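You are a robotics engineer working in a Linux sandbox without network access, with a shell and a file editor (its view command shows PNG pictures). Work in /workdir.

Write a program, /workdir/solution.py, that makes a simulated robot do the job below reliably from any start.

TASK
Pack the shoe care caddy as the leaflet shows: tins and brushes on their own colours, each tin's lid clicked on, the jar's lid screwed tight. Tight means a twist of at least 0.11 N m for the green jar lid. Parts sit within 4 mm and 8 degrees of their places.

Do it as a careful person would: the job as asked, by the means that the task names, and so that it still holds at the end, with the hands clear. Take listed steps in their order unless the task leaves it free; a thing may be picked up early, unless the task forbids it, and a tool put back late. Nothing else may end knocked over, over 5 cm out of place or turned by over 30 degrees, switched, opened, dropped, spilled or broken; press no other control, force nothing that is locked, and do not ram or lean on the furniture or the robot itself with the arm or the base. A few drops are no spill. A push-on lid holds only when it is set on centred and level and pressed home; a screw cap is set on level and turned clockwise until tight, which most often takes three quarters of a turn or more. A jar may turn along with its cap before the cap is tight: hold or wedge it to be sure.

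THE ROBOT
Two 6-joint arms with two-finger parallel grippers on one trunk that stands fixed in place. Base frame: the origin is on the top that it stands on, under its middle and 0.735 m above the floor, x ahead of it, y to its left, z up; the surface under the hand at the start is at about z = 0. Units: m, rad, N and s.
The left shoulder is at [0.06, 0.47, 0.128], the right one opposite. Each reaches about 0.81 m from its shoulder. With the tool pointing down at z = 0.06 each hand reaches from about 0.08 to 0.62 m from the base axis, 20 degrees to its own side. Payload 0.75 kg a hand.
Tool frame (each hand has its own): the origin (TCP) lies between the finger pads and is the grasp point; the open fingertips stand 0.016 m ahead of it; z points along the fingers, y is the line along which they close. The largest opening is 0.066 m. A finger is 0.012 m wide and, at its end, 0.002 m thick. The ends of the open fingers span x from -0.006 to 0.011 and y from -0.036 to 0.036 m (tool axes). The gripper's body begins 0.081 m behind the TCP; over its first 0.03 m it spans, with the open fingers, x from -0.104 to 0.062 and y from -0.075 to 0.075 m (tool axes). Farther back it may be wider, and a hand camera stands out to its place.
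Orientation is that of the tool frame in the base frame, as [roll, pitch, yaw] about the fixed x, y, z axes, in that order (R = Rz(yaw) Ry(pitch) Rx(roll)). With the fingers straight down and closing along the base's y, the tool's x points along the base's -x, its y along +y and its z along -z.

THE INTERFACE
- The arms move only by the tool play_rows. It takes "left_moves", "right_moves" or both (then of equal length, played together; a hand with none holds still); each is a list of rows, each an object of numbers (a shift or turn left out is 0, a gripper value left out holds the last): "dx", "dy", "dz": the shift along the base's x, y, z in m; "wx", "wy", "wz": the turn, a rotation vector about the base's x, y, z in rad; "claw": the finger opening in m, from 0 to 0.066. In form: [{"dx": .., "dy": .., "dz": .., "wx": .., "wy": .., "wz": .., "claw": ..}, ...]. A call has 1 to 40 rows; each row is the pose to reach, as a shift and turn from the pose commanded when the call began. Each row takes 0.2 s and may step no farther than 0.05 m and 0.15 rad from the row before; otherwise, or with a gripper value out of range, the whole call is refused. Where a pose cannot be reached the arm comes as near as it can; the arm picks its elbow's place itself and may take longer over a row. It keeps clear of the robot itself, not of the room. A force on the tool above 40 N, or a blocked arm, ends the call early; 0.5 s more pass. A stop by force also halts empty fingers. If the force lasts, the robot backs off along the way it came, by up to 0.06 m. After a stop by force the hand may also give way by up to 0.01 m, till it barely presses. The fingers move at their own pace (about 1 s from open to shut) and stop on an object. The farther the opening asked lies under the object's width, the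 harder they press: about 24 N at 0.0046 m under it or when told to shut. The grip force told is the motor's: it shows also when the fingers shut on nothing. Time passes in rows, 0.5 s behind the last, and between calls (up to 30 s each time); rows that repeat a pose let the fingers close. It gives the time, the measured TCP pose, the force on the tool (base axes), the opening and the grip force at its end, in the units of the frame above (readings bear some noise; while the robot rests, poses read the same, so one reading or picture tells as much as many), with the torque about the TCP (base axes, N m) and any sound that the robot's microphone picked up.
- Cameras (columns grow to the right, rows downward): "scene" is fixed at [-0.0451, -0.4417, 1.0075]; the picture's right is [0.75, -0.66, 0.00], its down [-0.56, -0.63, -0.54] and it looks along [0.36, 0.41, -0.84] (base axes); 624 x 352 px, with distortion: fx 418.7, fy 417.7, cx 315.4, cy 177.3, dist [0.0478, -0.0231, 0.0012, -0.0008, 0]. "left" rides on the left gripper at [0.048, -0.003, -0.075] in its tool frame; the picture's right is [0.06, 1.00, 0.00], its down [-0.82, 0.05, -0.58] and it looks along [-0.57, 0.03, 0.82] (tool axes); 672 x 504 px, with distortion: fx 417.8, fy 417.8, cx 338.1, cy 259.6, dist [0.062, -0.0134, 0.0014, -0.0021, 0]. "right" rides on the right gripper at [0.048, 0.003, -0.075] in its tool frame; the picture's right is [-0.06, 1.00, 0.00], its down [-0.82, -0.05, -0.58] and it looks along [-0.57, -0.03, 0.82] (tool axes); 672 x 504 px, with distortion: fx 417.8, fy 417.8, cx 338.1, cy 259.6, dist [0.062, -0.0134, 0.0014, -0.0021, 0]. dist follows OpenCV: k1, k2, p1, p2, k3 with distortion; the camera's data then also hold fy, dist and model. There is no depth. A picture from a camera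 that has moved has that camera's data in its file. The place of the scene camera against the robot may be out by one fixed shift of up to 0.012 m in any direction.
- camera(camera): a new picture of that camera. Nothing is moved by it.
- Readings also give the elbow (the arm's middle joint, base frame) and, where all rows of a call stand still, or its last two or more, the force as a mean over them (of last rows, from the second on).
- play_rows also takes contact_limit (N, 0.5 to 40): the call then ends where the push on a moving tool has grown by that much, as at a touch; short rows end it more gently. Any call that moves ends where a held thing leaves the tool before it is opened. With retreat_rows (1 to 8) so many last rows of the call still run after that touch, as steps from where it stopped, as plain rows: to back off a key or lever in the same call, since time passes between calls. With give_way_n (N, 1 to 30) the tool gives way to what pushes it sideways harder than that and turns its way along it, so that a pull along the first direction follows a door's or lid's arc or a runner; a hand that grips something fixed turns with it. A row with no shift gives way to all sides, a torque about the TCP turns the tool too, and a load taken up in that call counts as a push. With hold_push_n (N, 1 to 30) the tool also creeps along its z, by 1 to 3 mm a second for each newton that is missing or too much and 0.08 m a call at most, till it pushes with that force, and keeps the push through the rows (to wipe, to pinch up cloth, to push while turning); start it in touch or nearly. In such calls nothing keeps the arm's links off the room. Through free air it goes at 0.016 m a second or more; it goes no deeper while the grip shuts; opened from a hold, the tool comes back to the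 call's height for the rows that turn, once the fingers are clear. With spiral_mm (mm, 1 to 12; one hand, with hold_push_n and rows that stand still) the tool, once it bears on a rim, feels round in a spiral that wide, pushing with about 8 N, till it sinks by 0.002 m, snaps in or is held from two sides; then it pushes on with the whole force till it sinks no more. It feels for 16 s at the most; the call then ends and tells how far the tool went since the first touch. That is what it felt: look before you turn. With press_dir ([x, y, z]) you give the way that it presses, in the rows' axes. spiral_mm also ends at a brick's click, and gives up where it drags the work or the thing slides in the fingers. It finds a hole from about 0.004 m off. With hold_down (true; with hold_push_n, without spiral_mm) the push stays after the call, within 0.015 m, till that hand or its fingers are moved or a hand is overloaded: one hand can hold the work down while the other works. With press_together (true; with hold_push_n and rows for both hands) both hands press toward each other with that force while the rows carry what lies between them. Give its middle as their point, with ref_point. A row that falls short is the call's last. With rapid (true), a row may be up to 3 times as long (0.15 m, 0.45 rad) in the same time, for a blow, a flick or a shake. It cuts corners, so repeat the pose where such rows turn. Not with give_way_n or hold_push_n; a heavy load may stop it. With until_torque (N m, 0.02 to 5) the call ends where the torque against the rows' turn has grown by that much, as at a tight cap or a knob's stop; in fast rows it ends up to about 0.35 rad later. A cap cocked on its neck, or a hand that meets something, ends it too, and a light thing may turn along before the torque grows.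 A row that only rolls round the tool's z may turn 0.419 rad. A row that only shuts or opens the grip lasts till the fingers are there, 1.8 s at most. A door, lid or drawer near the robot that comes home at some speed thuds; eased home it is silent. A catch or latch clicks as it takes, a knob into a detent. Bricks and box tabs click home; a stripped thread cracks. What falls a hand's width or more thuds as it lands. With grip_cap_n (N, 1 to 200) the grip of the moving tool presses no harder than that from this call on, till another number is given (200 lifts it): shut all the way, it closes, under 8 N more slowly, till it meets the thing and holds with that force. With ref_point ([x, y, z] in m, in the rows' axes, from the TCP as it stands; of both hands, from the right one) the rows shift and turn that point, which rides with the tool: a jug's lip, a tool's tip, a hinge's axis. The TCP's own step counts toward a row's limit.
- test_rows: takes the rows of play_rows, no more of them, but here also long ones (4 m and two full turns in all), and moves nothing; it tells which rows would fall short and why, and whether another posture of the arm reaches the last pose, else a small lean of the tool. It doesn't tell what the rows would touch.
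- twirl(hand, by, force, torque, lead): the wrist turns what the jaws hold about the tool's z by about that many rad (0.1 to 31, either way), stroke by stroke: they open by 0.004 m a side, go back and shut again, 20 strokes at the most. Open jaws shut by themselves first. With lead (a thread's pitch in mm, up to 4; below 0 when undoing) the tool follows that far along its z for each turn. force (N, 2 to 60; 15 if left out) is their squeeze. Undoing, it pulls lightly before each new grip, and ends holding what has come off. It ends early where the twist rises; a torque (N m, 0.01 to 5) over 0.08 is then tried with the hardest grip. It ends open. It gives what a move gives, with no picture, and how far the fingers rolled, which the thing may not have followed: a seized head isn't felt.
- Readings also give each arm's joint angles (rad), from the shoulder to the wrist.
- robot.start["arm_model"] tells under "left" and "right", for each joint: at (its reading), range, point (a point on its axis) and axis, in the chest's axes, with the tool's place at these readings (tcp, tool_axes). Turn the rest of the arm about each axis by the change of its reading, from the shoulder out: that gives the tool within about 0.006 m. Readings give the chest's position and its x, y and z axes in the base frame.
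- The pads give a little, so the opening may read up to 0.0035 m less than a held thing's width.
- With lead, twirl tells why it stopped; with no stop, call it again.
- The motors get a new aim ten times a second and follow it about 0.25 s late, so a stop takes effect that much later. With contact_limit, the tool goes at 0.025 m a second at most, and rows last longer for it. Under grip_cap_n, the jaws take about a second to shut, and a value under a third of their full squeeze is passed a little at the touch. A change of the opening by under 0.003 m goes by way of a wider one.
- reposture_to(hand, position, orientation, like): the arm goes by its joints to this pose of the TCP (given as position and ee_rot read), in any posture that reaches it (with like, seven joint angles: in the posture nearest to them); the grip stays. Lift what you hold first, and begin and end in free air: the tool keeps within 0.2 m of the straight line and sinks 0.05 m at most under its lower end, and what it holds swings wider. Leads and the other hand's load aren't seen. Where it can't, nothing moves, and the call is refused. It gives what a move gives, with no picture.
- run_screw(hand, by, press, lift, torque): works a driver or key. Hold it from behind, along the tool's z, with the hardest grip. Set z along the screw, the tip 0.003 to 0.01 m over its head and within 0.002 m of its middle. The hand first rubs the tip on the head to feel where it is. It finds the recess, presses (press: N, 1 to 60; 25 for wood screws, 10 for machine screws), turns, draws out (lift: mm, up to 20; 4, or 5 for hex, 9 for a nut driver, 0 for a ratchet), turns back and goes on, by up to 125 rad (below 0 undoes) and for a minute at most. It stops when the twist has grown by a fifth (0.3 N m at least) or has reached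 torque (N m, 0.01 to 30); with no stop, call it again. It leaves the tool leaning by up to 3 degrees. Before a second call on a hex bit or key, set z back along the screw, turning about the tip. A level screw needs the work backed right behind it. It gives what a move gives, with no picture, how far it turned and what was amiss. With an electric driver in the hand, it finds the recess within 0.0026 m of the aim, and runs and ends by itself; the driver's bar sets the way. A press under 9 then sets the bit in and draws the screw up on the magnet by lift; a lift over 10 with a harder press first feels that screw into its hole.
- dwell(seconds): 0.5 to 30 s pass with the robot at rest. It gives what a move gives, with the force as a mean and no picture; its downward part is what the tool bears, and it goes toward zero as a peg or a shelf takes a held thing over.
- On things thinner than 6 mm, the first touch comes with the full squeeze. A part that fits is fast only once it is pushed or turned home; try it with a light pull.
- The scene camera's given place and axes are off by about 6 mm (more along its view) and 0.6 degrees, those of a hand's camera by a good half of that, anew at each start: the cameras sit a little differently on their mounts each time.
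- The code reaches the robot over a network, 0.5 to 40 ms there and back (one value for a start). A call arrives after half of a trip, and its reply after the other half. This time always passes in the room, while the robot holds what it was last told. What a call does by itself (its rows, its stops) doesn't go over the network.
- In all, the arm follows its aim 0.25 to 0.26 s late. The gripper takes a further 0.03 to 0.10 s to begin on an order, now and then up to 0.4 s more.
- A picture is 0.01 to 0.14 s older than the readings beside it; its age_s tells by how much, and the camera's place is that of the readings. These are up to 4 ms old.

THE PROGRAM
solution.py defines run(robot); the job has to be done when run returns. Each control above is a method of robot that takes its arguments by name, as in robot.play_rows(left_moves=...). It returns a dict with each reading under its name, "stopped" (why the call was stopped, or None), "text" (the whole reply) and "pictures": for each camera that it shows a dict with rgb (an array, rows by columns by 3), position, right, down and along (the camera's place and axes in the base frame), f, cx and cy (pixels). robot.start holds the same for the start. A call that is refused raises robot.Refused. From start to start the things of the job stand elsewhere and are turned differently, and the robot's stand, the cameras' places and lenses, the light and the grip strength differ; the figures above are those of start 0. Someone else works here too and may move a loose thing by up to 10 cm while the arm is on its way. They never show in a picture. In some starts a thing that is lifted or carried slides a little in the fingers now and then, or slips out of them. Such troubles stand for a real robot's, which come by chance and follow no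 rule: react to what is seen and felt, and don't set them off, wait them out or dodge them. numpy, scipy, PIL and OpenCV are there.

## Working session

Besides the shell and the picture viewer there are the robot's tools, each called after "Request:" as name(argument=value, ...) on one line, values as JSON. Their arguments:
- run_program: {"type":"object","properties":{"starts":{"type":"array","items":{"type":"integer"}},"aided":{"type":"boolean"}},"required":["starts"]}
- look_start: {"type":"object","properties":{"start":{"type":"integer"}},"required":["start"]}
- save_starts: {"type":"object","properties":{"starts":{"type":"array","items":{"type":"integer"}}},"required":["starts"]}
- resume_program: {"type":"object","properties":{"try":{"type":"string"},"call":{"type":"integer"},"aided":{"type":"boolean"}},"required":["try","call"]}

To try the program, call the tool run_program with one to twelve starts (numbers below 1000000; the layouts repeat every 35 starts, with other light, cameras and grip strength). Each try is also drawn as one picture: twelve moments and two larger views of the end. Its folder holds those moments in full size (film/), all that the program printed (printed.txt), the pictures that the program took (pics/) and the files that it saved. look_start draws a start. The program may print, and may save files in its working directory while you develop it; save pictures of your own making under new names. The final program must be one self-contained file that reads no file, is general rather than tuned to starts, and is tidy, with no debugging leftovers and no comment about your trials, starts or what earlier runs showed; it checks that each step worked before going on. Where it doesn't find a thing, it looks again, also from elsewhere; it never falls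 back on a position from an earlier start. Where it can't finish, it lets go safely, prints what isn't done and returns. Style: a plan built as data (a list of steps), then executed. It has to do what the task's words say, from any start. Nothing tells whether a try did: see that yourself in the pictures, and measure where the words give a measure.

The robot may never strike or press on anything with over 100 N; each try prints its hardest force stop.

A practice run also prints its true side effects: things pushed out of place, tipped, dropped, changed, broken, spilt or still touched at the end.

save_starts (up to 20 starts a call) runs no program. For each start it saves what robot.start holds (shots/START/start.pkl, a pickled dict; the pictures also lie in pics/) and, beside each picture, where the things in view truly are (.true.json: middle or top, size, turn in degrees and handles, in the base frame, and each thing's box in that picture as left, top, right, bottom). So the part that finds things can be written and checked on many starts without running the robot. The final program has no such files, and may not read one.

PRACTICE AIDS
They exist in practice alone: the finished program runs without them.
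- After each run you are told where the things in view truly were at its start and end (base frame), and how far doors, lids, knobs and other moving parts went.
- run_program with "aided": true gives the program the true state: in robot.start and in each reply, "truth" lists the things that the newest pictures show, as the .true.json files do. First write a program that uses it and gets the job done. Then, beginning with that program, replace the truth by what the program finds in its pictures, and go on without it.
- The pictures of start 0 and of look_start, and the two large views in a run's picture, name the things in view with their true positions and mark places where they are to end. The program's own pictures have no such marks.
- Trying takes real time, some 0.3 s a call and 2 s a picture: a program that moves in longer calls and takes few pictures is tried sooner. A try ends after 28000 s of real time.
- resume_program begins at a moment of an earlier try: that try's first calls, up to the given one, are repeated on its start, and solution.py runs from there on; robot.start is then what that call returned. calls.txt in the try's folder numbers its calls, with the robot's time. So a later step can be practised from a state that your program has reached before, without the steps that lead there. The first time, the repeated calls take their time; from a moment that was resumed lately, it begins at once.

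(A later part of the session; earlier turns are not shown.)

```bash
cd /workdir && cat src/c0_shapes.py src/c1_room.py src/d_models.py
```

```text
# ---------------------------------------------------------------- shapes

BEVELS = unit(np.delete(np.mgrid[-1:2, -1:2, -1:2].reshape(3, -1).T, 13, 0))


def slab(z, length, width, corner=0.0, x=0.0, y=0.0):
    """Corners of a level rectangle, rounded by corner. All sizes of shapes are given in mm."""
    steps = int(min(10, np.ceil(2.5 * np.sqrt(corner))))
    angles = (np.arange(4)[:, None] + np.linspace(0, 1, steps + 1)) * np.pi / 2
    hubs = np.array([[1, 1], [-1, 1], [-1, -1], [1, -1]]) * (np.array([length, width]) / 2 - corner)
    rim = (hubs[:, None] + corner * np.stack([np.cos(angles), np.sin(angles)], -1)).reshape(-1, 2)
    return np.c_[rim + [x, y], np.full(len(rim), z)]


def disc(z, diameter, x=0.0, y=0.0):
    return slab(z, diameter, diameter, diameter / 2, x, y)


def edge_rows(start, end, normals, spacing):
    """Rows of: a point on an edge, its direction, the normals of its two faces, its share of the length."""
    count = int(size(end - start) / spacing) + 1
    rest = np.r_[unit(end - start), np.ravel(normals), size(end - start) / count]
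    return [np.r_[start + (end - start) * (i + 0.5) / count, rest] for i in range(count)]


class Part:
    """A convex body of one paint. A mark is paint only: it neither hides nor blocks."""

    def __init__(self, paint, *corners, mark=False):
        self.paint, self.mark = list(PAINTS).index(paint), mark
        self.hull = ConvexHull(np.unique(np.vstack(corners).round(4), axis=0) * MM)
        self.corners = self.hull.points[self.hull.vertices]
        self.planes = np.unique(self.hull.equations.round(6), axis=0)
        self.walls = np.unique(np.vstack([self.planes, np.c_[BEVELS, -(self.corners @ BEVELS.T).max(0)].round(6)]), axis=0)

    def height(self, points):
        """How far points lie outside."""
        return (points @ self.walls[:, :3].T + self.walls[:, 3]).max(-1)

    def hides(self, points, eye, margin):
        near = points @ self.planes[:, :3].T + self.planes[:, 3] - margin
        far = self.planes[:, :3] @ eye + self.planes[:, 3] - margin
        cross = near / np.where(np.abs(near - far) < 1e-12, 1e-12, near - far)
        enter, leave = np.where(near > 0, cross, 0).max(1), np.where(far > 0, cross, 1).min(1)
        return (enter < leave) & ~((near > 0) & (far > 0)).any(1)

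    def edges(self, spacing):
        rows, hull = [], self.hull
        for face, (ends, others) in enumerate(zip(hull.simplices, hull.neighbors)):
            for skip, other in enumerate(others):
                normals = hull.equations[[face, other], :3]
                if other > face and normals[0] @ normals[1] < 0.9999:
                    rows += edge_rows(*hull.points[np.delete(ends, skip)], normals, spacing)
        return np.array(rows)

    def skin(self, spacing):
        """Points spread evenly over the faces, and their normals."""
        corners = self.hull.points[self.hull.simplices]
        areas = np.cumsum(size(np.cross(corners[:, 1] - corners[:, 0], corners[:, 2] - corners[:, 0]))) / 2
        order = np.arange(int(areas[-1] / spacing ** 2) + 1) + 0.5
        faces = np.searchsorted(areas, order / len(order) * areas[-1])
        out, across = np.sqrt(order * 0.7549 % 1), order * 0.5698 % 1
        shares = np.stack([1 - out, out * across, out * (1 - across)], 1)
        return np.einsum('nk,nkd->nd', shares, corners[faces]), self.hull.equations[faces, :3]


def mark(paint, outline, inward=-Z):
    """A patch of paint with this outline, on a face that has the body on its inward side."""
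    return Part(paint, outline - 0.05 * inward, outline + 0.5 * inward, mark=True)


class Shape:
    """A union of parts, with the edges and the skin by which pictures are matched.

    If of its top and bottom one is patterned and the other plain, `pattern` gives the half sides of a patch on them (mm)
    and which is the patterned one (1 for the top, -1 for the bottom).
    """

    def __init__(self, *parts, spacing=3 * MM, pattern=None):
        self.parts, self.spacing, self.pattern = parts, spacing, pattern
        self.solids = [part for part in parts if not part.mark]
        self.corners = np.vstack([part.corners for part in self.solids])
        self.low, self.high = self.corners.min(0), self.corners.max(0)
        self.middle, self.reach = (self.low + self.high) / 2, size(self.high - self.low) / 2
        edges, skin = [], []
        for part in parts:
            rows, (points, normals) = part.edges(spacing), part.skin(1.5 * spacing)
            edges.append(rows[self.height(rows[:, :3]) > -0.1 * MM])
            bare = np.min([other.height(points + 0.02 * MM * normals) for other in parts], 0) > 0
            skin.append(np.c_[points, normals, np.full(len(points), part.paint)][bare])
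        self.edges, skin = np.vstack(edges), np.vstack(skin)
        self.skin, self.normals, self.paints = skin[:, :3], skin[:, 3:6], skin[:, 6].astype(int)

    def height(self, points):
        return np.min([part.height(points) for part in self.solids], 0)

    def hides(self, points, eye, margin=-0.15 * MM):
        """Which points this shape hides from the eye; all are given in its own frame."""
        rays, hidden = unit(points - eye), np.zeros(len(points), bool)
        close = size(np.cross(rays, self.middle - eye)) < self.reach + margin
        for part in self.solids if close.any() else ():
            hidden[close] |= part.hides(points[close], eye, margin)
        return hidden

    def outline(self, eye):
        """The contours and creases that the eye sees, as edge rows that end with 1 for a contour."""
        rows = self.edges
        first, second = (((eye - rows[:, :3]) * rows[:, i:i + 3]).sum(1) > 0 for i in (6, 9))
        sharp = (rows[:, 6:9] * rows[:, 9:12]).sum(1) < 0.5
        rows = np.c_[rows, first != second][(first != second) | (first & sharp)]
        return rows[~self.hides(rows[:, :3], eye)]


def shell(paint, thickness, rings):
    """A thin body whose edges curl toward y. Each ring gives its height, its half width and its curl."""
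    angles = np.radians([0, 25, 48, 70, 90, 110, 132, 155, 180, 205, 228, 250, 270, 290, 312, 335])
    grid = np.array([np.c_[half * np.cos(angles), thickness / 2 * (np.sin(angles) - 1) + curl * np.cos(angles) ** 2,
                           np.full(16, z)] for z, half, curl in rings])
    shape = Shape(*(Part(paint, *grid[ring:ring + 2, np.r_[side:side + 3, -side - 2:1 - side]])
                    for ring in range(len(rings) - 1) for side in (0, 2, 4, 6)))
    grid, after = grid * MM, np.roll(grid, -1, 1) * MM
    faces = np.vstack([[[-Z] * 16], unit(np.cross(after[1:] - grid[:-1], grid[1:] - after[:-1])), [[Z] * 16]])
    rows = []
    for ring, side in np.ndindex(grid.shape[:2]):
        rows += edge_rows(grid[ring, side], after[ring, side], faces[ring:ring + 2, side], shape.spacing)
        if ring:
            rows += edge_rows(*grid[ring - 1:ring + 1, side], faces[ring, [side - 1, side]], shape.spacing)
    shape.edges = np.array(rows)
    return shape
# ---------------------------------------------------------------- keeping clear

def finger_section(back):
    """Corners of a finger's cross-section, so many mm back from its tip; y counts from the jaw's face."""
    return np.array([[x, y, 16.7 - back] for x in (-2.3 - 0.35 * back, 7.9 + 0.2 * back)
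                     for y in (0.5 + 0.1 * back, 2.2 + 0.45 * back)])


def finger_balls(back):
    low, high = finger_section(back)[[0, 3]]
    radius = 0.57 * (high - low)[1]
    return [[x, (low + high)[1] / 2, low[2], radius] for x in np.linspace(low[0] + radius / 2, high[0] - radius / 2, 3)]


FINGER = [np.vstack([finger_section(0), finger_section(52)]) * MM,
          np.vstack([finger_section(50)] + [slab(z, 56, 25, x=1.5, y=17.5) for z in (-46, -56)]) * MM]
FINGER_BALLS = np.vstack([finger_balls(back) for back in (0.5, 4, 8, 13, 20, 29, 40, 52)]
                         + [[[-13, 19, -50, 16], [16, 19, -50, 16], [-6, 19, -68, 16], [8, 19, -68, 16]]]) * MM
PALM_BALLS = np.array([[x, y, -90, 23] for x in (-12, 10) for y in range(-63, 64, 21)]
                      + [[48, 0, -85, 23], [-13, 0, -115, 38], [-62, 0, -124, 28], [-92, 0, -114, 36],
                         [0, 0, -155, 40], [0, 0, -200, 44]]) * MM
ARM_RADII = np.r_[[0.056] * 4, [0.045] * 5]
ROOMY = 0.03
GUARD = [(0.113, -0.065), (0.084, -0.01)]


def fingers(tool, opening):
    """Corners of the convex pieces of both fingers."""
    return [carry(tool, (corners + Y * opening / 2) * [1, side, 1]) for corners in FINGER for side in (1, -1)]


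def hand_balls(opening):
    finger = FINGER_BALLS + [0, opening / 2, 0, 0]
    return np.vstack([finger, finger * [1, -1, 1, 1], PALM_BALLS])


def body_balls(arm, q, hand):
    """Centres (pose, ball, xyz) and radii of the balls that wrap an arm and the given ones at its tool."""
    q = np.atleast_2d(q) + arm.model.offsets
    tool, elbow, wrist = chain(q)
    corner = about(Z, q[:, 0]) @ about(Y, q[:, 1]) @ Z * UPPER_ARM[2]
    links = [0.6 * corner, 0.8 * corner, corner, elbow] + list(np.linspace(elbow, wrist, 7)[1:-1])
    centres = np.concatenate([carry(tool, hand[:, :3]), np.stack(links, 1)], 1) + arm.model.base
    return centres.astype(np.float32), np.r_[hand[:, 3], ARM_RADII].astype(np.float32)


def gaps_to(bodies, centres, radii):
    """For each pose and each body (a shape and its pose): the room left to the balls, up to ROOMY."""
    gaps = np.full((len(centres), len(bodies)), ROOMY)
    low, high = (np.moveaxis(centres + side * (radii[:, None] + ROOMY), -1, 0).copy() for side in (-1, 1))
    least, most = low.min((1, 2)), high.max((1, 2))
    for index, (shape, frame) in enumerate(bodies):
        middle = frame[:3, :3] @ shape.middle + frame[:3, 3]
        if (np.maximum(middle - most, least - middle) > shape.reach).any():
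            continue
        back = inverse(frame)
        for part in shape.solids:
            corners = carry(frame, part.corners)
            start, end = corners.min(0), corners.max(0)
            if (start > most).any() or (end < least).any():
                continue
            near = low[2] < end[2]
            for axis in (0, 1):
                near &= (low[axis] < end[axis]) & (high[axis] > start[axis])
            poses, which = np.nonzero(near)
            if len(poses):
                np.minimum.at(gaps[:, index], poses, part.height(carry(back, centres[poses, which])) - radii[which])
    return gaps


def gap_between(centres, radii, other_centres, other_radii):
    """For each pose: the room left to one set of balls that stands still."""
    gaps = np.full(len(centres), ROOMY)
    middle = other_centres.mean(0)
    reach = (size(other_centres - middle) + other_radii).max() + ROOMY
    poses, which = np.nonzero(size(centres - middle) - radii < reach)
    if len(poses):
        apart = (cdist(centres[poses, which], other_centres) - other_radii).min(1) - radii[which]
        np.minimum.at(gaps, poses, apart)
    return gaps


def guard_gap(q, hand):
    """For each pose: the room left before the robot bars the hand from its pedestal, which it does by its readings."""
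    centres = carry(chain(np.atleast_2d(q))[0], hand[:, :3])
    gaps = [np.maximum(size(centres[..., :2]) - radius, centres[..., 2] - top) for radius, top in GUARD]
    return (np.min(gaps, 0) - hand[:, 3]).min(1).clip(None, ROOMY)


def strain(arm, q):
    """How ill a posture suits fine work: near a joint's end, a straight elbow or a straight wrist; inf if barred."""
    room = np.minimum(q - arm.limits[:, 0], arm.limits[:, 1] - q).min(-1)
    true = q + arm.model.offsets
    margins = np.stack([room - 0.03, true[..., 2] - 0.4, true[..., 4] - 0.2], -1)
    cost = (np.maximum(1 - margins / [0.15, 0.45, 0.5], 0) ** 2).sum(-1) + 0.25 * true[..., 3] ** 2
    return np.where((margins > 0).all(-1), cost, np.inf)


def stride(first, second):
    """Roughly how far the hand or any corner of it travels between two postures."""
    return size((second - first) * LEVERS)


def through(stops, step):
    """Joint angles along straight runs between stops, without the first."""
    return np.vstack([np.linspace(start, end, int(stride(start, end) / step) + 2)[1:]
                      for start, end in zip(stops, stops[1:]) if (start != end).any()] or [stops[-1]])


def foot_height(arm, tool):
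    """How high the lowest corner of the held thing is at these poses of the tool."""
    frame, corners = tool @ arm.grip, arm.held.shape.corners
    return frame[..., 2, 3] + (frame[..., 2, :3] @ corners[::len(corners) // 60 + 1].T).min(-1)


def effort(arm, first, second):
    """What a straight run between postures costs: its length, and more the higher a held thing is carried."""
    height = foot_height(arm, arm.tool(np.linspace(first, second, 5))) if arm.held else np.zeros(1)
    return (0.005 + stride(first, second)) * (1 + (height / 0.06) ** 2).mean(0)


def cheapest(costs):
    """The stops on the cheapest way from a graph's last node but one to its last; none if there is no way."""
    before, order = dijkstra(costs, indices=len(costs) - 2, return_predecessors=True)[1], [-1]
    while before[order[0]] >= 0:
        order.insert(0, before[order[0]])
    return order[1:-1]
# ---------------------------------------------------------------- what stands on the table

MAT_TOP, DECK_TOP, RACK_TOP = 8 * MM, 31 * MM, 54 * MM

MAT = Part('mat', slab(0, 319.3, 879.3, x=9), slab(8, 319.3, 879.3, x=9))
CADDY = Shape(
    MAT, Part('wood', slab(5, 194, 320), slab(31, 194, 320)),
    Part('wood', slab(25, 44, 320, x=75), slab(54, 44, 320, x=75)),
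    mark('red', disc(31, 51.5, -59, 115)), mark('blue', disc(31, 51.5, -59, 40)),
    mark('yellow', disc(31, 51.5, -59, -35)), mark('wood', slab(31, 45.6, 45.6, 0, -59, -115)),
    mark('black', slab(31, 36.2, 114.4, 0, 11, 78)), mark('cream', slab(31, 36.2, 114.4, 0, 11, -78)),
    mark('hole', disc(54, 27.4, 75, -126)), mark('hole', slab(54, 21.4, 41.4, 0, 75, -60)),
    mark('hole', slab(54, 7.4, 24.8, 0, 75, 8)), mark('hole', disc(54, 14.2, 75, 70)),
    mark('hole', disc(54, 14.2, 75, 128)), spacing=7 * MM)
BARE_CADDY = Shape(*CADDY.parts[1:], spacing=4 * MM)
BARE_CADDY.edges = BARE_CADDY.edges[BARE_CADDY.edges[:, 2] > MAT_TOP + MM]

TABLE = Shape(Part('table', slab(-30, 802, 1205, x=-9, y=2.5), slab(0, 802, 1205, x=-9, y=2.5)), spacing=0.1)
WALLS = Shape(Part('table', slab(0, 1200, 200, y=705), slab(900, 1200, 200, y=705)),
              Part('table', slab(0, 200, 1600, x=492), slab(900, 200, 1600, x=492)), spacing=0.2)
LEAFLET = Shape(Part('any', slab(0, 194, 422, x=284), slab(266, 8, 422, x=284)), spacing=0.05)
FOG = Shape(Part('any', slab(-200, 700, 1200, x=40), slab(0, 700, 1200, x=40)), spacing=0.2)
HAZE = Shape(Part('any', disc(-200, 320), disc(0, 320)), spacing=0.2)
POLE = Shape(Part('any', disc(0, 84), disc(650, 84), disc(650, 84, x=-200)), spacing=0.1)
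PEDESTAL = Shape(Part('any', *(slab(z, *sides) for z in (0, 25) for sides in ((204, 90), (90, 204)))),
                 Part('any', disc(0, 150), disc(100, 150)), spacing=0.1)


# ---------------------------------------------------------------- the loose things

PAD = np.array([3.0, 0.0, 10.0]) * MM
LENS = np.array([48.0, 0.0, -75.0]) * MM
ROUND = 24
SPARE = 3.5  # the cost of a pinch that is kept for things that lie awkwardly
STANDOFF, TAKING, LEAVING = 0.045, 0.008, 0.004
UPRIGHT, OVERTURNED, ON_SIDE = np.eye(3), about(X, np.pi), about(X, np.pi / 2)
ON_EDGE = about(Y, np.pi / 2)


def gape(width, room):
    """How far the fingers open round a width."""
    return np.minimum(width + 2 * room, WIDE)


def foot_in_view(shape, tool):
    """The share of a held thing's lowest edge that the hand camera sees, and not end on."""
    foot, eye = shape.edges[shape.edges[:, 2] < 1.6 * MM, :3], carry(tool, LENS[None])[0]
    rays = carry(inverse(tool), foot) - LENS
    shown = np.abs(np.arctan2(-rays[:, 0], rays[:, 2]) - 34 * DEG) < 27 * DEG
    return (shown & ~shape.hides(foot, eye) & (size(unit(eye - foot)[:, :2]) > 5 * DEG)).mean()


def hand_fits(shape, tool, width):
    """Whether the hand can shut on a thing at this pose, and back off it with the fingers a little open."""
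    def room(opening, backs):
        hand = hand_balls(opening)
        return (shape.height(carry(tool @ pose(-np.outer(backs, Z)), hand[:, :3])) - hand[:, 3]).min()

    return room(width + 2 * MM, [0]) > -0.6 * MM and room(gape(width, LEAVING), np.arange(5 * MM, STANDOFF, 5 * MM)) > 2 * MM


def flipped(axis, height):
    """Half a turn about an axis through a point so many mm up a thing."""
    return shifted(pose(axes=about(axis, np.pi)) @ pose(-height * MM * Z), height * MM * Z)


class Kind:
    """A sort of thing: its shape, how many turns about its z leave it the same, how it can lie and be held.

    A pinch is a point in it (x, y and z, each one value or several), the axis along which the fingers close, the
    width there (mm) and a cost. Let go at a tilt of `topples`, it tips onto its foot. Turned by `flip`, it looks
    much the same.
    """

    def __init__(self, shape, turns, rests, pinches, topples=(), flip=None, pad=PAD):
        self.shape, self.turns, self.rests, self.topples, self.flip = shape, turns, np.array(rests), topples, flip
        self.twins = pose(axes=about(Z, np.arange(turns) * 2 * np.pi / turns))
        self.lows = (self.rests[:, None] @ axes_of(self.twins))[:, :, 2].reshape(-1, 3)
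        grips = []
        for *values, closing, width, cost in pinches:
            ahead, sides = -Y if closing[2] else -Z, (closing, -closing)[:1 + (turns % 2 or closing is Z)]
            points = np.reshape(np.meshgrid(*values), (3, -1)).T * MM
            for point, side, pitch in product(points, sides, np.arange(-180, 180, 15) * DEG):
                axes = about(side, pitch) @ np.stack([np.cross(side, ahead), side, ahead], 1)
                tool = pose(point - axes @ pad, axes)
                outward = axes[:, 2] @ unit(point - shape.middle)
                if (outward < 0.1 or cost >= SPARE) and hand_fits(shape, tool, width * MM):
                    blind = (foot_in_view(shape, tool) < 0.1) * (point[2] / 0.05) ** 2
                    grips.append((tool, width * MM, cost + blind, cost < SPARE))
        self.grips, self.widths, self.costs, self.usual = map(np.array, zip(*grips))


def tin(colour):
    shape = Shape(Part(colour, disc(0, 50), disc(22, 50)), mark(colour + ' wax', disc(22, 46.5)))
    return Kind(shape, ROUND, [UPRIGHT, OVERTURNED, ON_SIDE],
                [(0, 0, 18.5, Y, 50, 0), (0, 0, 4, Y, 50, 1), (0, 0, 11, Y, 50, SPARE), (0, 14, 11, Z, 22, SPARE)],
                flip=flipped(X, 11))


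def tin_lid(colour):
    shape = Shape(Part(colour, disc(0, 53.6), disc(9, 53.6), disc(10, 52)),
                  mark(colour, disc(10, 46.5)), mark(colour, disc(10, 43.5)), mark(colour, disc(0, 50.6), Z), pattern=(12, 12, 1))
    return Kind(shape, ROUND, [UPRIGHT, OVERTURNED, ON_SIDE],
                [(0, 0, 8.7, Y, 53.6, 0), (0, 0, 10.5, Y, 53.6, 0.6), (0, 0, (-0.5, 1.3, 5), Y, 53.6, SPARE)],
                flip=flipped(X, 5))


def brush(back, bristles, tips):
    levels = [(18.4, 4), (19.6, 1.2), (22.5, 0.1), (28, 0.1), (31, 0.85), (33.2, 2.9), (34, 5.6)]
    shape = Shape(Part(back, *(slab(z, 120 - 2 * inset, 40 - 2 * inset, 6.6 - inset) for z, inset in levels)),
                  Part(bristles, slab(0, 111, 32.8), slab(19, 111, 32.8)), mark(tips, slab(0, 111, 32.8), Z),
                  spacing=4 * MM, pattern=(45, 10, -1))
    return Kind(shape, 2, [UPRIGHT, OVERTURNED, ON_SIDE],
                [(0, 0, 27, Y, 40, 0), (0, 0, 10, Y, 33, 1), (0, 12, 17, Z, 34, 1), ((-36, 36), 0, 27, Y, 40, SPARE),
                 ((-36, 0, 36), 0, 4, Y, 33, SPARE), ((-36, 36), 12, 17, Z, 34, SPARE)],
                [about(X, 28 * DEG), about(Y, 40 * DEG), about(Y, 52 * DEG)], flipped(X, 17))


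LABEL = np.array([[22, y, z] for y in (-17, 17) for z in (12.7, 32.7)])
JAR = Kind(Shape(Part('white', *(slab(z, 44 - 2 * inset, 44 - 2 * inset, 4 - inset)
                                 for z, inset in ((0, 3.3), (1, 1), (3.5, 0), (34.5, 0), (36.7, 1), (37.7, 3.2)))),
                 Part('white', disc(30, 34), disc(48.2, 34), disc(49, 32.4)),
                 *(mark('label', LABEL @ about(Z, k * np.pi / 2).T, about(Z, k * np.pi / 2) @ -X) for k in range(4))),
           4, [UPRIGHT, OVERTURNED, ON_SIDE],
           [(0, 0, 26, Y, 44, 0), (0, 0, 12, Y, 44, 1), ((-12, 0, 12), 0, (4, 32), Y, 44, SPARE)]
           + [(0, 0, 47, about(Z, k * np.pi / 8) @ Y, 34, 0.6) for k in range(4)], flip=flipped(X, 22.7))
JAR_LID = Kind(Shape(Part('green', disc(0, 41), disc(14, 41)), mark('green', disc(0, 35), Z), pattern=(12, 12, -1)),
               ROUND, [UPRIGHT, OVERTURNED, ON_SIDE], [(0, 0, 10, Y, 41, 0), (0, 0, (3, 7), Y, 41, SPARE)],
               flip=flipped(X, 7), pad=PAD * Z)
STICK = Kind(Shape(Part('teal', disc(0, 26), disc(51, 26)), Part('white', disc(51, 26), disc(76, 26), disc(78, 22.8))),
             ROUND, [UPRIGHT, ON_SIDE], [(0, 0, 58, Y, 26, 0), (0, 0, (10, 36, 70), Y, 26, SPARE)])
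ERASER = Kind(Shape(Part('grey', *(slab(z, 40 - 2 * inset, 20 - 2 * inset, 2 - inset)
                                   for z, inset in ((0, 1.4), (0.6, 0.4), (2, 0), (56, 0), (57.4, 0.4), (58, 1.4)))),
                    Part('purple', slab(16, 40.4, 20.4, 1.5), slab(52, 40.4, 20.4, 1.5))),
              2, [UPRIGHT, ON_SIDE, ON_EDGE],
              [(0, 0, 46, Y, 20, 0), (0, 0, 46, X, 40, 0.1), ((-11, 11), 0, (9, 29, 49), Y, 20, SPARE),
               (0, (-6, 6), (9, 29, 49), X, 40, SPARE), (0, 6, 29, Z, 58, SPARE + 1)], flip=flipped(X, 34))
DAUBER = Kind(Shape(Part('beech', disc(0, 12), disc(0.6, 13), disc(71, 13)),
                    Part('beech', disc(70.2, 12.7), disc(78, 23), disc(85, 23)),
                    Part('bristle', disc(85, 20.2), disc(102.2, 26), disc(104, 8))),
              ROUND, [UPRIGHT, about(X, 86.4 * DEG)],
              [(0, 0, 52.5, Y, 13, 0), (0, 0, 97, Y, 25, 0.1), (0, 0, (10, 31), Y, 13, SPARE), (0, 0, 81.5, Y, 23, SPARE)])
HORN = Kind(shell('orange', 3, [(0, 11.3, 1), (40, 11.6, 1.2), (54.5, 13, 2.2), (72, 16.5, 3.9), (85, 19, 5.5),
                                (105.4, 19, 5.3), (116.2, 13.8, 2.7), (120, 7, 0.5)]),
            1, [UPRIGHT, about(X, 89 * DEG), about(X, -87.3 * DEG)],
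            [(0, 0, 100, Y, 6, 0), (0, 2, 92, X, 38, 2), (0, 7.5, 92, X, 38, 2.5), (0, -7.5, 52, X, 25.5, 3),
             (0, 0, (12, 32), X, 23, SPARE), (0, -1, 12, Y, 4, SPARE)], flip=flipped(Z, 0))
BLOCK = Kind(Shape(Part('beech', slab(0, 45, 165), slab(30, 45, 165)), mark('hole', disc(30, 14.3, y=55)),
                   mark('hole', disc(30, 14.3)), mark('hole', slab(30, 7.4, 24.8, y=-55)), spacing=5 * MM),
             1, [UPRIGHT], [(0, 0, 25, X, 45, 0)])


class Thing:
    """A loose thing: where it is, if known, and where it belongs: in a pocket with this rim, or on another thing."""

    def __init__(self, name, kind, place=(0, 0, 0), rim=0, turn=0, lean=0, under=None):
        self.name, self.kind, self.shape, self.lean, self.under = name, kind, kind.shape, lean * DEG, under
        self.place, self.depth = pose(np.array(place) * MM, about(Z, turn * DEG)), (rim - place[2]) * MM
        self.frame, self.last_seen, self.packed, self.fast = None, None, False, False

    @property
    def home(self):
        if self.under is None or not self.under.packed or self.under.frame is None:
            return self.place
        return shifted(self.place, (at(self.under.frame) - at(self.place)).clip(-MM, MM) * [1, 1, 0])

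    @property
    def entry(self):
        """The pose in which it is let go: at home, or leaning away from the rack to leave the hand room."""
        return nudge(self.home, [0, 0, self.shape.high[1] * np.sin(self.lean), 0, -self.lean, 0])

    def lose(self):
        """Gives up its pose; it is to be looked for there first, or at home if it was near that."""
        if self.frame is not None:
            self.last_seen = self.home if size(at(self.frame) - at(self.home)) < 0.02 else self.frame
        self.frame, self.packed, self.fast = None, False, False


def parts_list():
    jar = Thing('jar', JAR, (-59, -115, 22), 31)
    things = [Thing('block', BLOCK),
              Thing('first dauber', DAUBER, (75, 128, 22), 54), Thing('second dauber', DAUBER, (75, 70, 22), 54),
              Thing('horn', HORN, (75, 8, 22), 54, 90), Thing('eraser', ERASER, (75, -60, 22), 54, 90),
              Thing('stick', STICK, (75, -126, 22), 54),
              Thing('black brush', brush('black', 'soot', 'black'), (11, 78, 22), 31, 90, 8),
              Thing('beige brush', brush('beech', 'tan', 'tufts'), (11, -78, 22), 31, 90, 3),
              jar, Thing('jar lid', JAR_LID, (-59, -115, 64.5), 71, under=jar)]
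    for colour, y in (('red', 115), ('blue', 40), ('yellow', -35)):
        things.append(Thing(colour + ' tin', tin(colour), (-59, y, 22), 31))
        things.append(Thing(colour + ' lid', tin_lid(colour), (-59, y, 37.5), 44, under=things[-1]))
    return things
```

```bash
cd /workdir && cat src/e_vision.py; cat st.sh nl.sh sm.sh; cat ed.py; ls; ls runs | tail -30
```

```text
# ---------------------------------------------------------------- pictures

SWELL = 0.5


def spread(shift, turn):
    """Covariance of a pose that is in doubt by these amounts."""
    return np.diag(np.r_[np.broadcast_to(shift, 3), np.broadcast_to(turn, 3)] ** 2.0)


def picture_pose(picture):
    axes = np.array([picture['right'], picture['down'], picture['along']]).T
    return pose(picture['position'], spin(unspin(axes)))


class View:
    """A picture without lens distortion, the pose of its camera and the pixels that the hand leaves free."""

    def __init__(self, picture, eye):
        self.focus = np.array([picture['f'], picture.get('fy', picture['f'])])
        self.centre = np.array([picture['cx'], picture['cy']])
        self.size = np.array(picture['rgb'].shape[1::-1])
        lens = np.vstack([np.c_[np.diag(self.focus), self.centre], Z])
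        maps = cv2.initUndistortRectifyMap(lens, np.array(picture.get('dist', [0] * 5), float), None, lens,
                                           tuple(self.size), cv2.CV_32FC1)
        self.rgb = cv2.remap(picture['rgb'], *maps, cv2.INTER_CUBIC, borderMode=cv2.BORDER_REPLICATE)
        self.free = np.all([(part > 3) & (part < end - 4) for part, end in zip(maps, self.size)], 0)
        self.eye = eye

    def silhouette(self, points):
        return cv2.convexHull(np.rint(np.clip(self.project(points)[0], -9000, 9000)).astype(np.int32))

    def block(self, bodies):
        """Takes convex bodies, given by their corners, out of the free pixels."""
        mask = np.zeros(self.free.shape, np.uint8)
        for corners in bodies:
            cv2.fillConvexPoly(mask, self.silhouette(corners), 1)
        self.free &= cv2.dilate(mask, np.ones((15, 15), np.uint8)) == 0

    def first_gain(self):
        """The factors that make the lighter pixels look like the table."""
        pixels = self.rgb[self.free][::7].astype(float)
        low, high = np.percentile(pixels.sum(1), [82, 95])
        return 0.96 * np.array(PAINTS['table'][0]) / np.median(pixels[(pixels.sum(1) >= low) & (pixels.sum(1) <= high)], 0)

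    def read_colours(self, gain):
        """Sorts the pixels, four at a time, by colour; until told better, bare table is expected everywhere."""
        self.colours = cv2.resize(self.rgb, None, fx=0.5, fy=0.5, interpolation=cv2.INTER_AREA)
        self.cells, self.usable = colour_cells(self.colours * np.float32(gain)), self.free[::2, ::2]
        self.ground = LOG_GROUNDS[0][self.cells]
        self.depth = np.full(self.cells.shape, np.inf, np.float32)

    def layer(self, shape, frame):
        """The paint and the depth that a shape would show in each colour cell."""
        paints, depths = np.zeros(self.cells.shape, int), np.full(self.cells.shape, np.inf, np.float32)
        for part in shape.parts:
            pixels, depth = self.project(carry(frame, part.corners))
            low, high = (pixels.min(0), pixels.max(0) + 2) if depth.min() > 5 * MM else (0 * self.size, self.size)
            (left, top), (right, bottom) = (np.clip([low, high], 0, self.size) / 2).astype(int)
            if depth.max() < 0.02 or left == right or top == bottom:
                continue
            box, normals = np.s_[top:bottom, left:right], part.planes[:, :3] @ axes_of(frame).T
            heights = part.planes[:, 3] + normals @ (at(self.eye) - at(frame))
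            rays = self.rays(2 * np.mgrid[left:right, top:bottom].T + 0.5).reshape(-1, 3)
            rates = np.float32(normals / -heights[:, None]) @ np.float32(rays.T)
            enter, leave = rates[heights > 0].min(0, initial=1e3), rates[heights < 0].max(0, initial=1e-3)
            hits = np.where(enter > leave, 1 / np.maximum(enter, 1e-3), np.inf).reshape(bottom - top, -1)
            paints[box][hits < depths[box]] = part.paint
            depths[box] = np.minimum(depths[box], hits)
        return paints, depths

    def expect(self, shape, frame):
        """Enters a shape into what the picture is expected to show."""
        paints, depths = self.layer(shape, frame)
        front = depths < self.depth
        self.depth[front], self.ground[front] = depths[front], LOG_GROUNDS[paints[front], self.cells[front]]
        return paints, front

    def furnish(self, bodies, searching):
        """Enters the furniture. In a search, the table may also have any colour that is common on it, as from a sheen."""
        table = np.zeros(self.cells.shape, bool)
        for shape, frame in bodies:
            table[self.expect(shape, frame)[1]] = shape is TABLE
        if searching:
            common = colour_chances(self.cells[table & self.usable], self.usable.sum())
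            self.ground[table] = np.log(np.exp(self.ground[table]) + 0.7 * common[self.cells[table]])

    def project(self, points):
        local = (points - at(self.eye)) @ axes_of(self.eye)
        return local[..., :2] / np.maximum(local[..., 2:], 5 * MM) * self.focus + self.centre, local[..., 2]

    def rays(self, pixels):
        flat = (pixels - self.centre) / self.focus
        return np.concatenate([flat, np.ones_like(flat[..., :1])], -1) @ axes_of(self.eye).T

    def shows(self, points):
        pixels, depth = self.project(points)
        cells = np.clip(np.rint(pixels), 0, self.size - 1).astype(int)
        inside = ((pixels > 3) & (pixels < self.size - 4)).all(-1) & (depth > 0.02)
        return inside & self.free[cells[..., 1], cells[..., 0]]

    def contour(self, shape, frame, others=()):
        """Visible edge points of a shape: places, pixels, normals in the picture, pixel lengths, signs of outward."""
        rows = shape.outline(carry(inverse(frame), at(self.eye)[None])[0])
        points = carry(frame, rows[:, :3])
        keep = self.shows(points)
        for other, place in others:
            back = inverse(place)
            keep[keep] = ~other.hides(carry(back, points[keep]), carry(back, at(self.eye)[None])[0], 0.3 * MM)
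        points, rows = points[keep], rows[keep]
        pixels = self.project(points)[0]
        step, out = (self.project(points + way @ axes_of(frame).T * 1e-4)[0] - pixels
                     for way in (rows[:, 3:6], rows[:, 6:9] + rows[:, 9:12]))
        normals = unit(step[:, ::-1] * [1, -1])
        return points, pixels, normals, size(step) * rows[:, 12] / 1e-4, rows[:, 13] * np.sign((normals * out).sum(1))

    def nearest_edges(self, pixels, normals, reach):
        """How far along its normal each pixel finds an edge; nan where there is none."""
        steps = np.arange(-reach - 1.5, reach + 1.6, 0.5)
        spots = (pixels[:, None] + normals[:, None] * steps[:, None]).astype(np.float32)
        profile = sum(cv2.remap(self.rgb, spots + side * np.float32(normals[:, None, ::-1] * [1, -1]), None,
                                cv2.INTER_LINEAR).astype(np.float32) for side in (-1, 0, 1)) / 3
        profile = cv2.GaussianBlur(profile, (7, 1), 1.2)
        slope, steps = size(profile[:, 4:] - profile[:, :-4]) / 2, steps[3:-3]
        before, here, after = slope[:, :-2], slope[:, 1:-1], slope[:, 2:]
        peaks = (here > before) & (here >= after) & (here > 3)
        merit = peaks * np.minimum(here, 14) * np.exp(-1.6 * (steps / reach) ** 2)
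        pick = np.arange(len(pixels)), merit.argmax(1)
        fine = 0.25 * (before - after)[pick] / np.minimum((before - 2 * here + after)[pick], -1e-6)
        return np.where(merit[pick] > 0, steps[pick[1]] + fine, np.nan)

    def slopes(self, points, normals, pivot):
        """How many pixels edge points move along their normals under a twist about the pivot."""
        local = (points - at(self.eye)) @ axes_of(self.eye)
        flat = normals * self.focus / local[:, 2:]
        push = np.c_[flat, -(flat * local[:, :2]).sum(1) / local[:, 2]] @ axes_of(self.eye).T
        return np.c_[push, np.cross(points - pivot, push)]


def turned(frame, twist, pivot):
    return shifted(pose(axes=spin(twist[..., 3:])) @ shifted(frame, -pivot), pivot + twist[..., :3])


def fit_edges(views, shape, frame, doubt, others=(), pivot=None, reaches=(5, 3, 2, 2)):
    """Moves a shape until its edges lie on those of the pictures, as far as doubt allows.

    Light on its rims may make a thing look a little fatter or slimmer; that is fitted as a seventh unknown.
    Returns the pose, what the pictures alone know of it (an information matrix), the share of edges found and their length.
    """
    pivot = carry(frame, shape.middle[None])[0] if pivot is None else pivot
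    prior, total, known = block_diag(np.linalg.inv(doubt), SWELL ** -2), np.zeros(7), np.zeros((7, 7))
    share = length = 0.0
    for reach in reaches:
        rows = []
        for view in views:
            points, pixels, normals, lengths, outward = view.contour(shape, turned(frame, total[:6], pivot), others)
            if len(points) > 7:
                rows.append(np.c_[view.nearest_edges(pixels, normals, reach) - total[6] * outward, lengths,
                                  view.slopes(points, normals, pivot + total[:3]), outward])
        if not rows:
            break
        rows, step = np.vstack(rows), np.zeros(7)
        found, gaps, lengths, slopes = np.isfinite(rows[:, 0]), np.nan_to_num(rows[:, 0]), rows[:, 1], rows[:, 2:]
        for scale in reach * np.array([0.6, 0.3, 0.2]):
            weights = found * np.minimum(lengths / 8, 1) / (scale ** 2 + (gaps - slopes @ step) ** 2)
            known = slopes.T @ (slopes * weights[:, None]) / 3
            step = np.linalg.solve(known + prior, slopes.T @ (weights * gaps) / 3 - prior @ total)
        total = total + step
        length = lengths @ (found & (np.abs(gaps - slopes @ step) < 1))
        share = length / lengths.sum()
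    return turned(frame, total[:6], pivot), known[:6, :6], share, length


# ---------------------------------------------------------------- colours

CELLS = (14, 32, 32)


def colour_cells(rgb):
    """Index of each colour in a table over lightness and two hues."""
    logs = np.log(np.minimum(rgb, 260) + np.float32(12))
    hues = np.arcsinh((logs[..., ::2] - logs[..., 1:2]) / 0.15) * 5.5 + 16
    light = np.clip((logs.mean(-1) - 2.9) * 5, 0, 13).astype(np.int32)
    hues = np.clip(hues, 0, 31).astype(np.int32)
    return (light * 32 + hues[..., 0]) * 32 + hues[..., 1]


def colour_chances(cells, total):
    counts = np.bincount(cells.ravel(), minlength=np.prod(CELLS)).reshape(CELLS)
    return gaussian_filter(counts / total, 0.6, mode='nearest').ravel().astype(np.float32)


def paint_chances(colour, light, shade, gloss, tint, count=40000):
    """How a paint may look, in light and shadow and with white glints on it."""
    dice = np.random.default_rng(0)
    dim = dice.normal(0, light, (count, 1)) - shade * dice.exponential(1, (count, 1)) ** 1.5
    lit = (colour * np.exp(dim + dice.normal(0, tint, (count, 3)))) ** 2.2
    glint = gloss * dice.exponential(1, (count, 1)) ** 3 * np.array(GLINT) ** 2.2
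    return colour_chances(colour_cells(np.abs((lit + glint) ** (1 / 2.2) + dice.normal(0, 1.5, (count, 3)))), count)


CHANCES = np.array([paint_chances(*paint) for paint in PAINTS.values()])
LOG_CHANCES = np.log(CHANCES + 0.03 * CHANCES[0] + 1e-5)
PALE = np.isin(list(PAINTS), ('white', 'grey'))  # paints that look much like the table
TELLING = np.where(PALE, 0.2, 1.0)
WORST_ODDS = np.where(PALE[:, None] & (CHANCES > 1e-3), -0.3, -2).astype(np.float32)
LOG_GROUNDS = np.log(CHANCES + 0.05 * CHANCES[0] + 0.3 * CHANCES[3:].mean(0) + 1e-5)
LOG_GROUNDS[0] = LOG_GROUNDS[[list(PAINTS).index(name) for name in ('any', 'table', 'white', 'black', 'soot')]].max(0)


def paint_odds(paints, cells, ground):
    """How much better paints explain colours than what else is expected there."""
    return np.clip(LOG_CHANCES[paints, cells] - ground, WORST_ODDS[paints, cells], 3)


def colour_match(view, shape, frames, count=160):
    """For each pose: by how much the cells it covers favour the shape over what else is expected, and their number."""
    pick = slice(0, None, len(shape.skin) // count + 1)
    local = (inverse(view.eye) @ frames).astype(np.float32)
    x, y, z = np.tensordot(local[:, :3], np.float32(np.c_[shape.skin[pick], np.ones(len(shape.skin))[pick]].T), 1) \
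        .swapaxes(0, 1)
    depth = np.maximum(z, 0.01)
    facing = at(inverse(local)) @ shape.normals[pick].T - (shape.skin * shape.normals)[pick].sum(1)
    column, row = ((side / depth * np.float32(view.focus[i] / 2) + np.float32(view.centre[i] / 2 + 0.25))
                   .clip(0, view.size[i] // 2 - 1).astype(np.int32) for i, side in enumerate((x, y)))
    index = row * view.cells.shape[1] + column
    odds = paint_odds(shape.paints[pick], view.cells.take(index), view.ground.take(index))
    shown = view.usable.take(index) & (depth < view.depth.take(index) + 6 * MM) & (facing > 0)
    areas = shown * facing / depth ** 3 * (TELLING[shape.paints[pick]] * pick.step
                                           * (0.75 * shape.spacing * view.focus[0]) ** 2)
    return np.array([(odds * areas).sum(1), areas.sum(1)])


def colour_odds(view, shape, frame):
    """Like colour_match for one pose, but exact."""
    paints, depths = view.layer(shape, frame)
    front = (depths < view.depth) & view.usable
    weights = TELLING[paints[front]]
    return np.array([paint_odds(paints[front], view.cells[front], view.ground[front]) @ weights, weights.sum()])


def contrast(view, grid):
    """How patterned a flat patch looks, given as a grid of points 1 mm apart; None if too little of it shows."""
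    points = grid.reshape(-1, 3)
    (pixels, depth), shown = view.project(points), view.shows(points)
    column, row = (pixels[shown] / 2).astype(int).T
    shown[shown] = depth[shown] < view.depth[row, column] + 3 * MM
    if shown.mean() < 0.5:
        return None
    grey = cv2.GaussianBlur(cv2.cvtColor(view.rgb, cv2.COLOR_RGB2GRAY).astype(np.float32), (0, 0), max(0.5, 0.17 / depth.mean()))
    light = np.log(cv2.remap(grey, np.float32(pixels).reshape(len(grid), -1, 2), None, cv2.INTER_LINEAR) + 25)
    return np.percentile(np.abs(light - cv2.GaussianBlur(light, (0, 0), 2.5)).ravel()[shown], 75)


def pattern_merit(views, shape, frame):
    """Above 0 if a thing's pattern shows on the face where it should; below 0 if the thing seems to be the wrong way up."""
    length, width, patterned = shape.pattern
    for side in np.sign(frame[2, 2]) * np.array([1, -1]):
        grid = carry(frame, np.mgrid[-length:length + 1, -width:width + 1, :1].T[0] * MM + (side > 0) * shape.high[2] * Z)
        values = [contrast(view, grid) for view in views if unit(at(view.eye) - grid.mean((0, 1))) @ frame[:3, 2] * side > 0.6]
        values = [value for value in values if value is not None]
        if values and not 0.02 < np.median(values) < 0.03:
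            busy = np.median(values) >= 0.03
            return 0.2 * busy if busy == (side == patterned) else -0.5
    return 0.0


def climb(merit, frame, doubt, pivot, rounds=8, count=300):
    """The pose of most merit within the doubt: draws poses, and narrows down on the best ones."""
    dice, mean, cloud = np.random.default_rng(0), np.zeros(6), doubt
    prior, best = np.linalg.inv(doubt), (-np.inf, frame)
    for _ in range(rounds):
        twists = np.vstack([mean, mean + dice.normal(size=(count, 6)) @ np.linalg.cholesky(cloud).T])
        frames = turned(frame, twists, pivot)
        merits = np.where(((twists @ prior) * twists).sum(1) < 30, merit(frames), -np.inf)
        order = np.argsort(-merits)[:count // 10]
        best = max(best, (merits[order[0]], frames[order[0]]), key=lambda entry: entry[0])
        steps = twists[order] - mean
        mean, cloud = mean + steps.mean(0), 0.8 * steps.T @ steps / len(steps) + 0.15 * cloud
    return best
#!/bin/bash
# st.sh run [starts]: troubles and ends
r=$1; shift
for d in $( [ $# -gt 0 ] && for s in $@; do echo runs/${r}_start$s; done || ls -d runs/${r}_start*); do
echo "== ${d##*start}: $(grep -E "TROUBLE|RECOVER|STOPPED|END|Error|SOUND" $d/notes.txt | grep -v "torque grew\|SOUND snap$" | sed 's/  */ /g; s/^ //; s/^\([0-9]*\) [0-9]* /\1 /; s/TROUBLE //' | cut -c1-90 | uniq -c | sed 's/^ *1 //; s/^ *\([0-9]*\) \([0-9]* [a-zA-Z]\)/\1x \2/' | tr '\n' ';' | cut -c1-900) $(cat $d/printed.txt | tr '\n' ';' | cut -c1-300)"
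done
#!/bin/bash
# nl.sh run:start from to [regex] : notes between call numbers
awk -v a=$2 -v b=$3 '$1>=a && $1<=b' runs/${1%%:*}_start${1##*:}/notes.txt | grep -E "${4:-.}" | sed 's/  */ /g; s/^ //; s/^\([0-9]*\) [0-9]* /\1 /; s/\[ /[/g; s/ \]/]/g' | cut -c1-${5:-150}
#!/bin/bash
# sm.sh run starts : legs and troubles, compact
r=$1; shift
for s in "$@"; do echo "== $s"; awk '
/ LEG /{sub(/^ *[0-9]+ +[0-9]+ +LEG /,"",$0); gsub(/\.[0-9]*/,""); gsub(/ +/," "); gsub(/\[ /,"["); sub(/ z \[[^]]*\]/,""); sub(/ from/,""); sub(/ to home/,""); sub(/ (left|right) /," &"); sub(/ left /,"L"); sub(/ right /,"R"); leg=$0; if(show){printf "%s; ",leg; leg=""}; next}
/INJECT|TROUBLE|FAILED/{ if(/injected/) next; n=$1; $1=$2=""; sub(/TROUBLE/,""); sub(/stopped in row [0-9]+ \([a-z]+ hand\): /,""); sub(/; the commanded.*| \(the readings.*/,""); gsub(/\.[0-9]*/,""); gsub(/ +/," "); if($0==last){printf "+"; next}; last=$0; if(leg!="")printf "\n%s; ",leg; leg=""; printf "%s%s; ",n,$0; show=1; next}
/ STEP /{ t=$4 $5 $6; if(t!=step) show=0; step=t}
END{print ""}' runs/${r}_start$s/notes.txt; done
def sub(p,a,b,n=1):
    p='/workdir/src/'+p if '/' not in p else p
    s=open(p).read(); assert s.count(a)>=1,(p,a); assert n!=1 or s.count(a)==1,('many',p,a); open(p,'w').write(s.replace(a,b))
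def between(p,a,b,new):
    p='/workdir/src/'+p if '/' not in p else p
    s=open(p).read(); i=s.index(a); j=s.index(b,i+1) if b else len(s); open(p,'w').write(s[:i]+new+s[j:])
__pycache__
an1.py
b1.py
bak
build.sh
bundle.py
c1.py
c2.py
c3.py
c4.py
c5.py
c6.py
c7.py
c8.py
c9.py
cal1.txt
cal2.pkl
cal3.pkl
cam.py
camerr.py
crops.py
data.py
dev.cfg
dev.py
dev0.py
devlog.py
devx.py
dump.py
e1.py
ed.py
edges.py
errm.py
errm2.py
errm3.py
exp1.py
exp2.py
exp3.py
exp4.py
exp5.py
exp6.py
exp7.py
exp8.py
exp9.py
f1.py
f10.py
f11.py
f12.py
f13.py
f14.py
f2.py
f3.py
f4.py
f5.py
f6.py
f7.py
f8.py
f9.py
fake.py
fitcal.py
fric.py
fric2.py
g1.py
g2.py
g3.py
g4.py
h1.py
h2.py
h3.py
hs.py
hs2.py
hs3.py
hs4.py
ins.py
j1.py
j2.py
j3.py
k1.py
k2.py
kin.py
lay.py
lf.py
lib.py
ls_v.py
nl.sh
nt.sh
p1.py
p2.py
p3.py
p4.py
p5.py
p6.py
p7.py
p8.py
p9.py
p9b.py
paintpix.pkl
paintpix2.pkl
par.sh
pics
pix.npy
poses.pkl
pv.py
q1.py
q2.py
q3.py
r1.py
r2.py
r3.py
rp.py
rt.py
rt2.py
runs
s1.py
s2.py
sc.py
sc2.py
sh.py
shots
sm.sh
solution.py
src
st.sh
start0
stt.py
t1.py
t2.py
t3.py
t4.py
t5.py
t6.py
t7.py
t_brush.py
t_daub.py
t_horn.py
t_jar.py
tn.py
tools.py
truth_all.json
tune.py
v
views.pkl
vm.py
vw.py
028_start48
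028_start53
028_start71
029_start38
029_start45
029_start53
030_start100
030_start101
030_start102
030_start103
030_start104
030_start105
030_start106
030_start107
030_start108
030_start109
030_start110
030_start111
031_start112
031_start113
031_start114
031_start115
031_start116
031_start117
031_start118
031_start119
031_start120
031_start121
031_start122
031_start123
```

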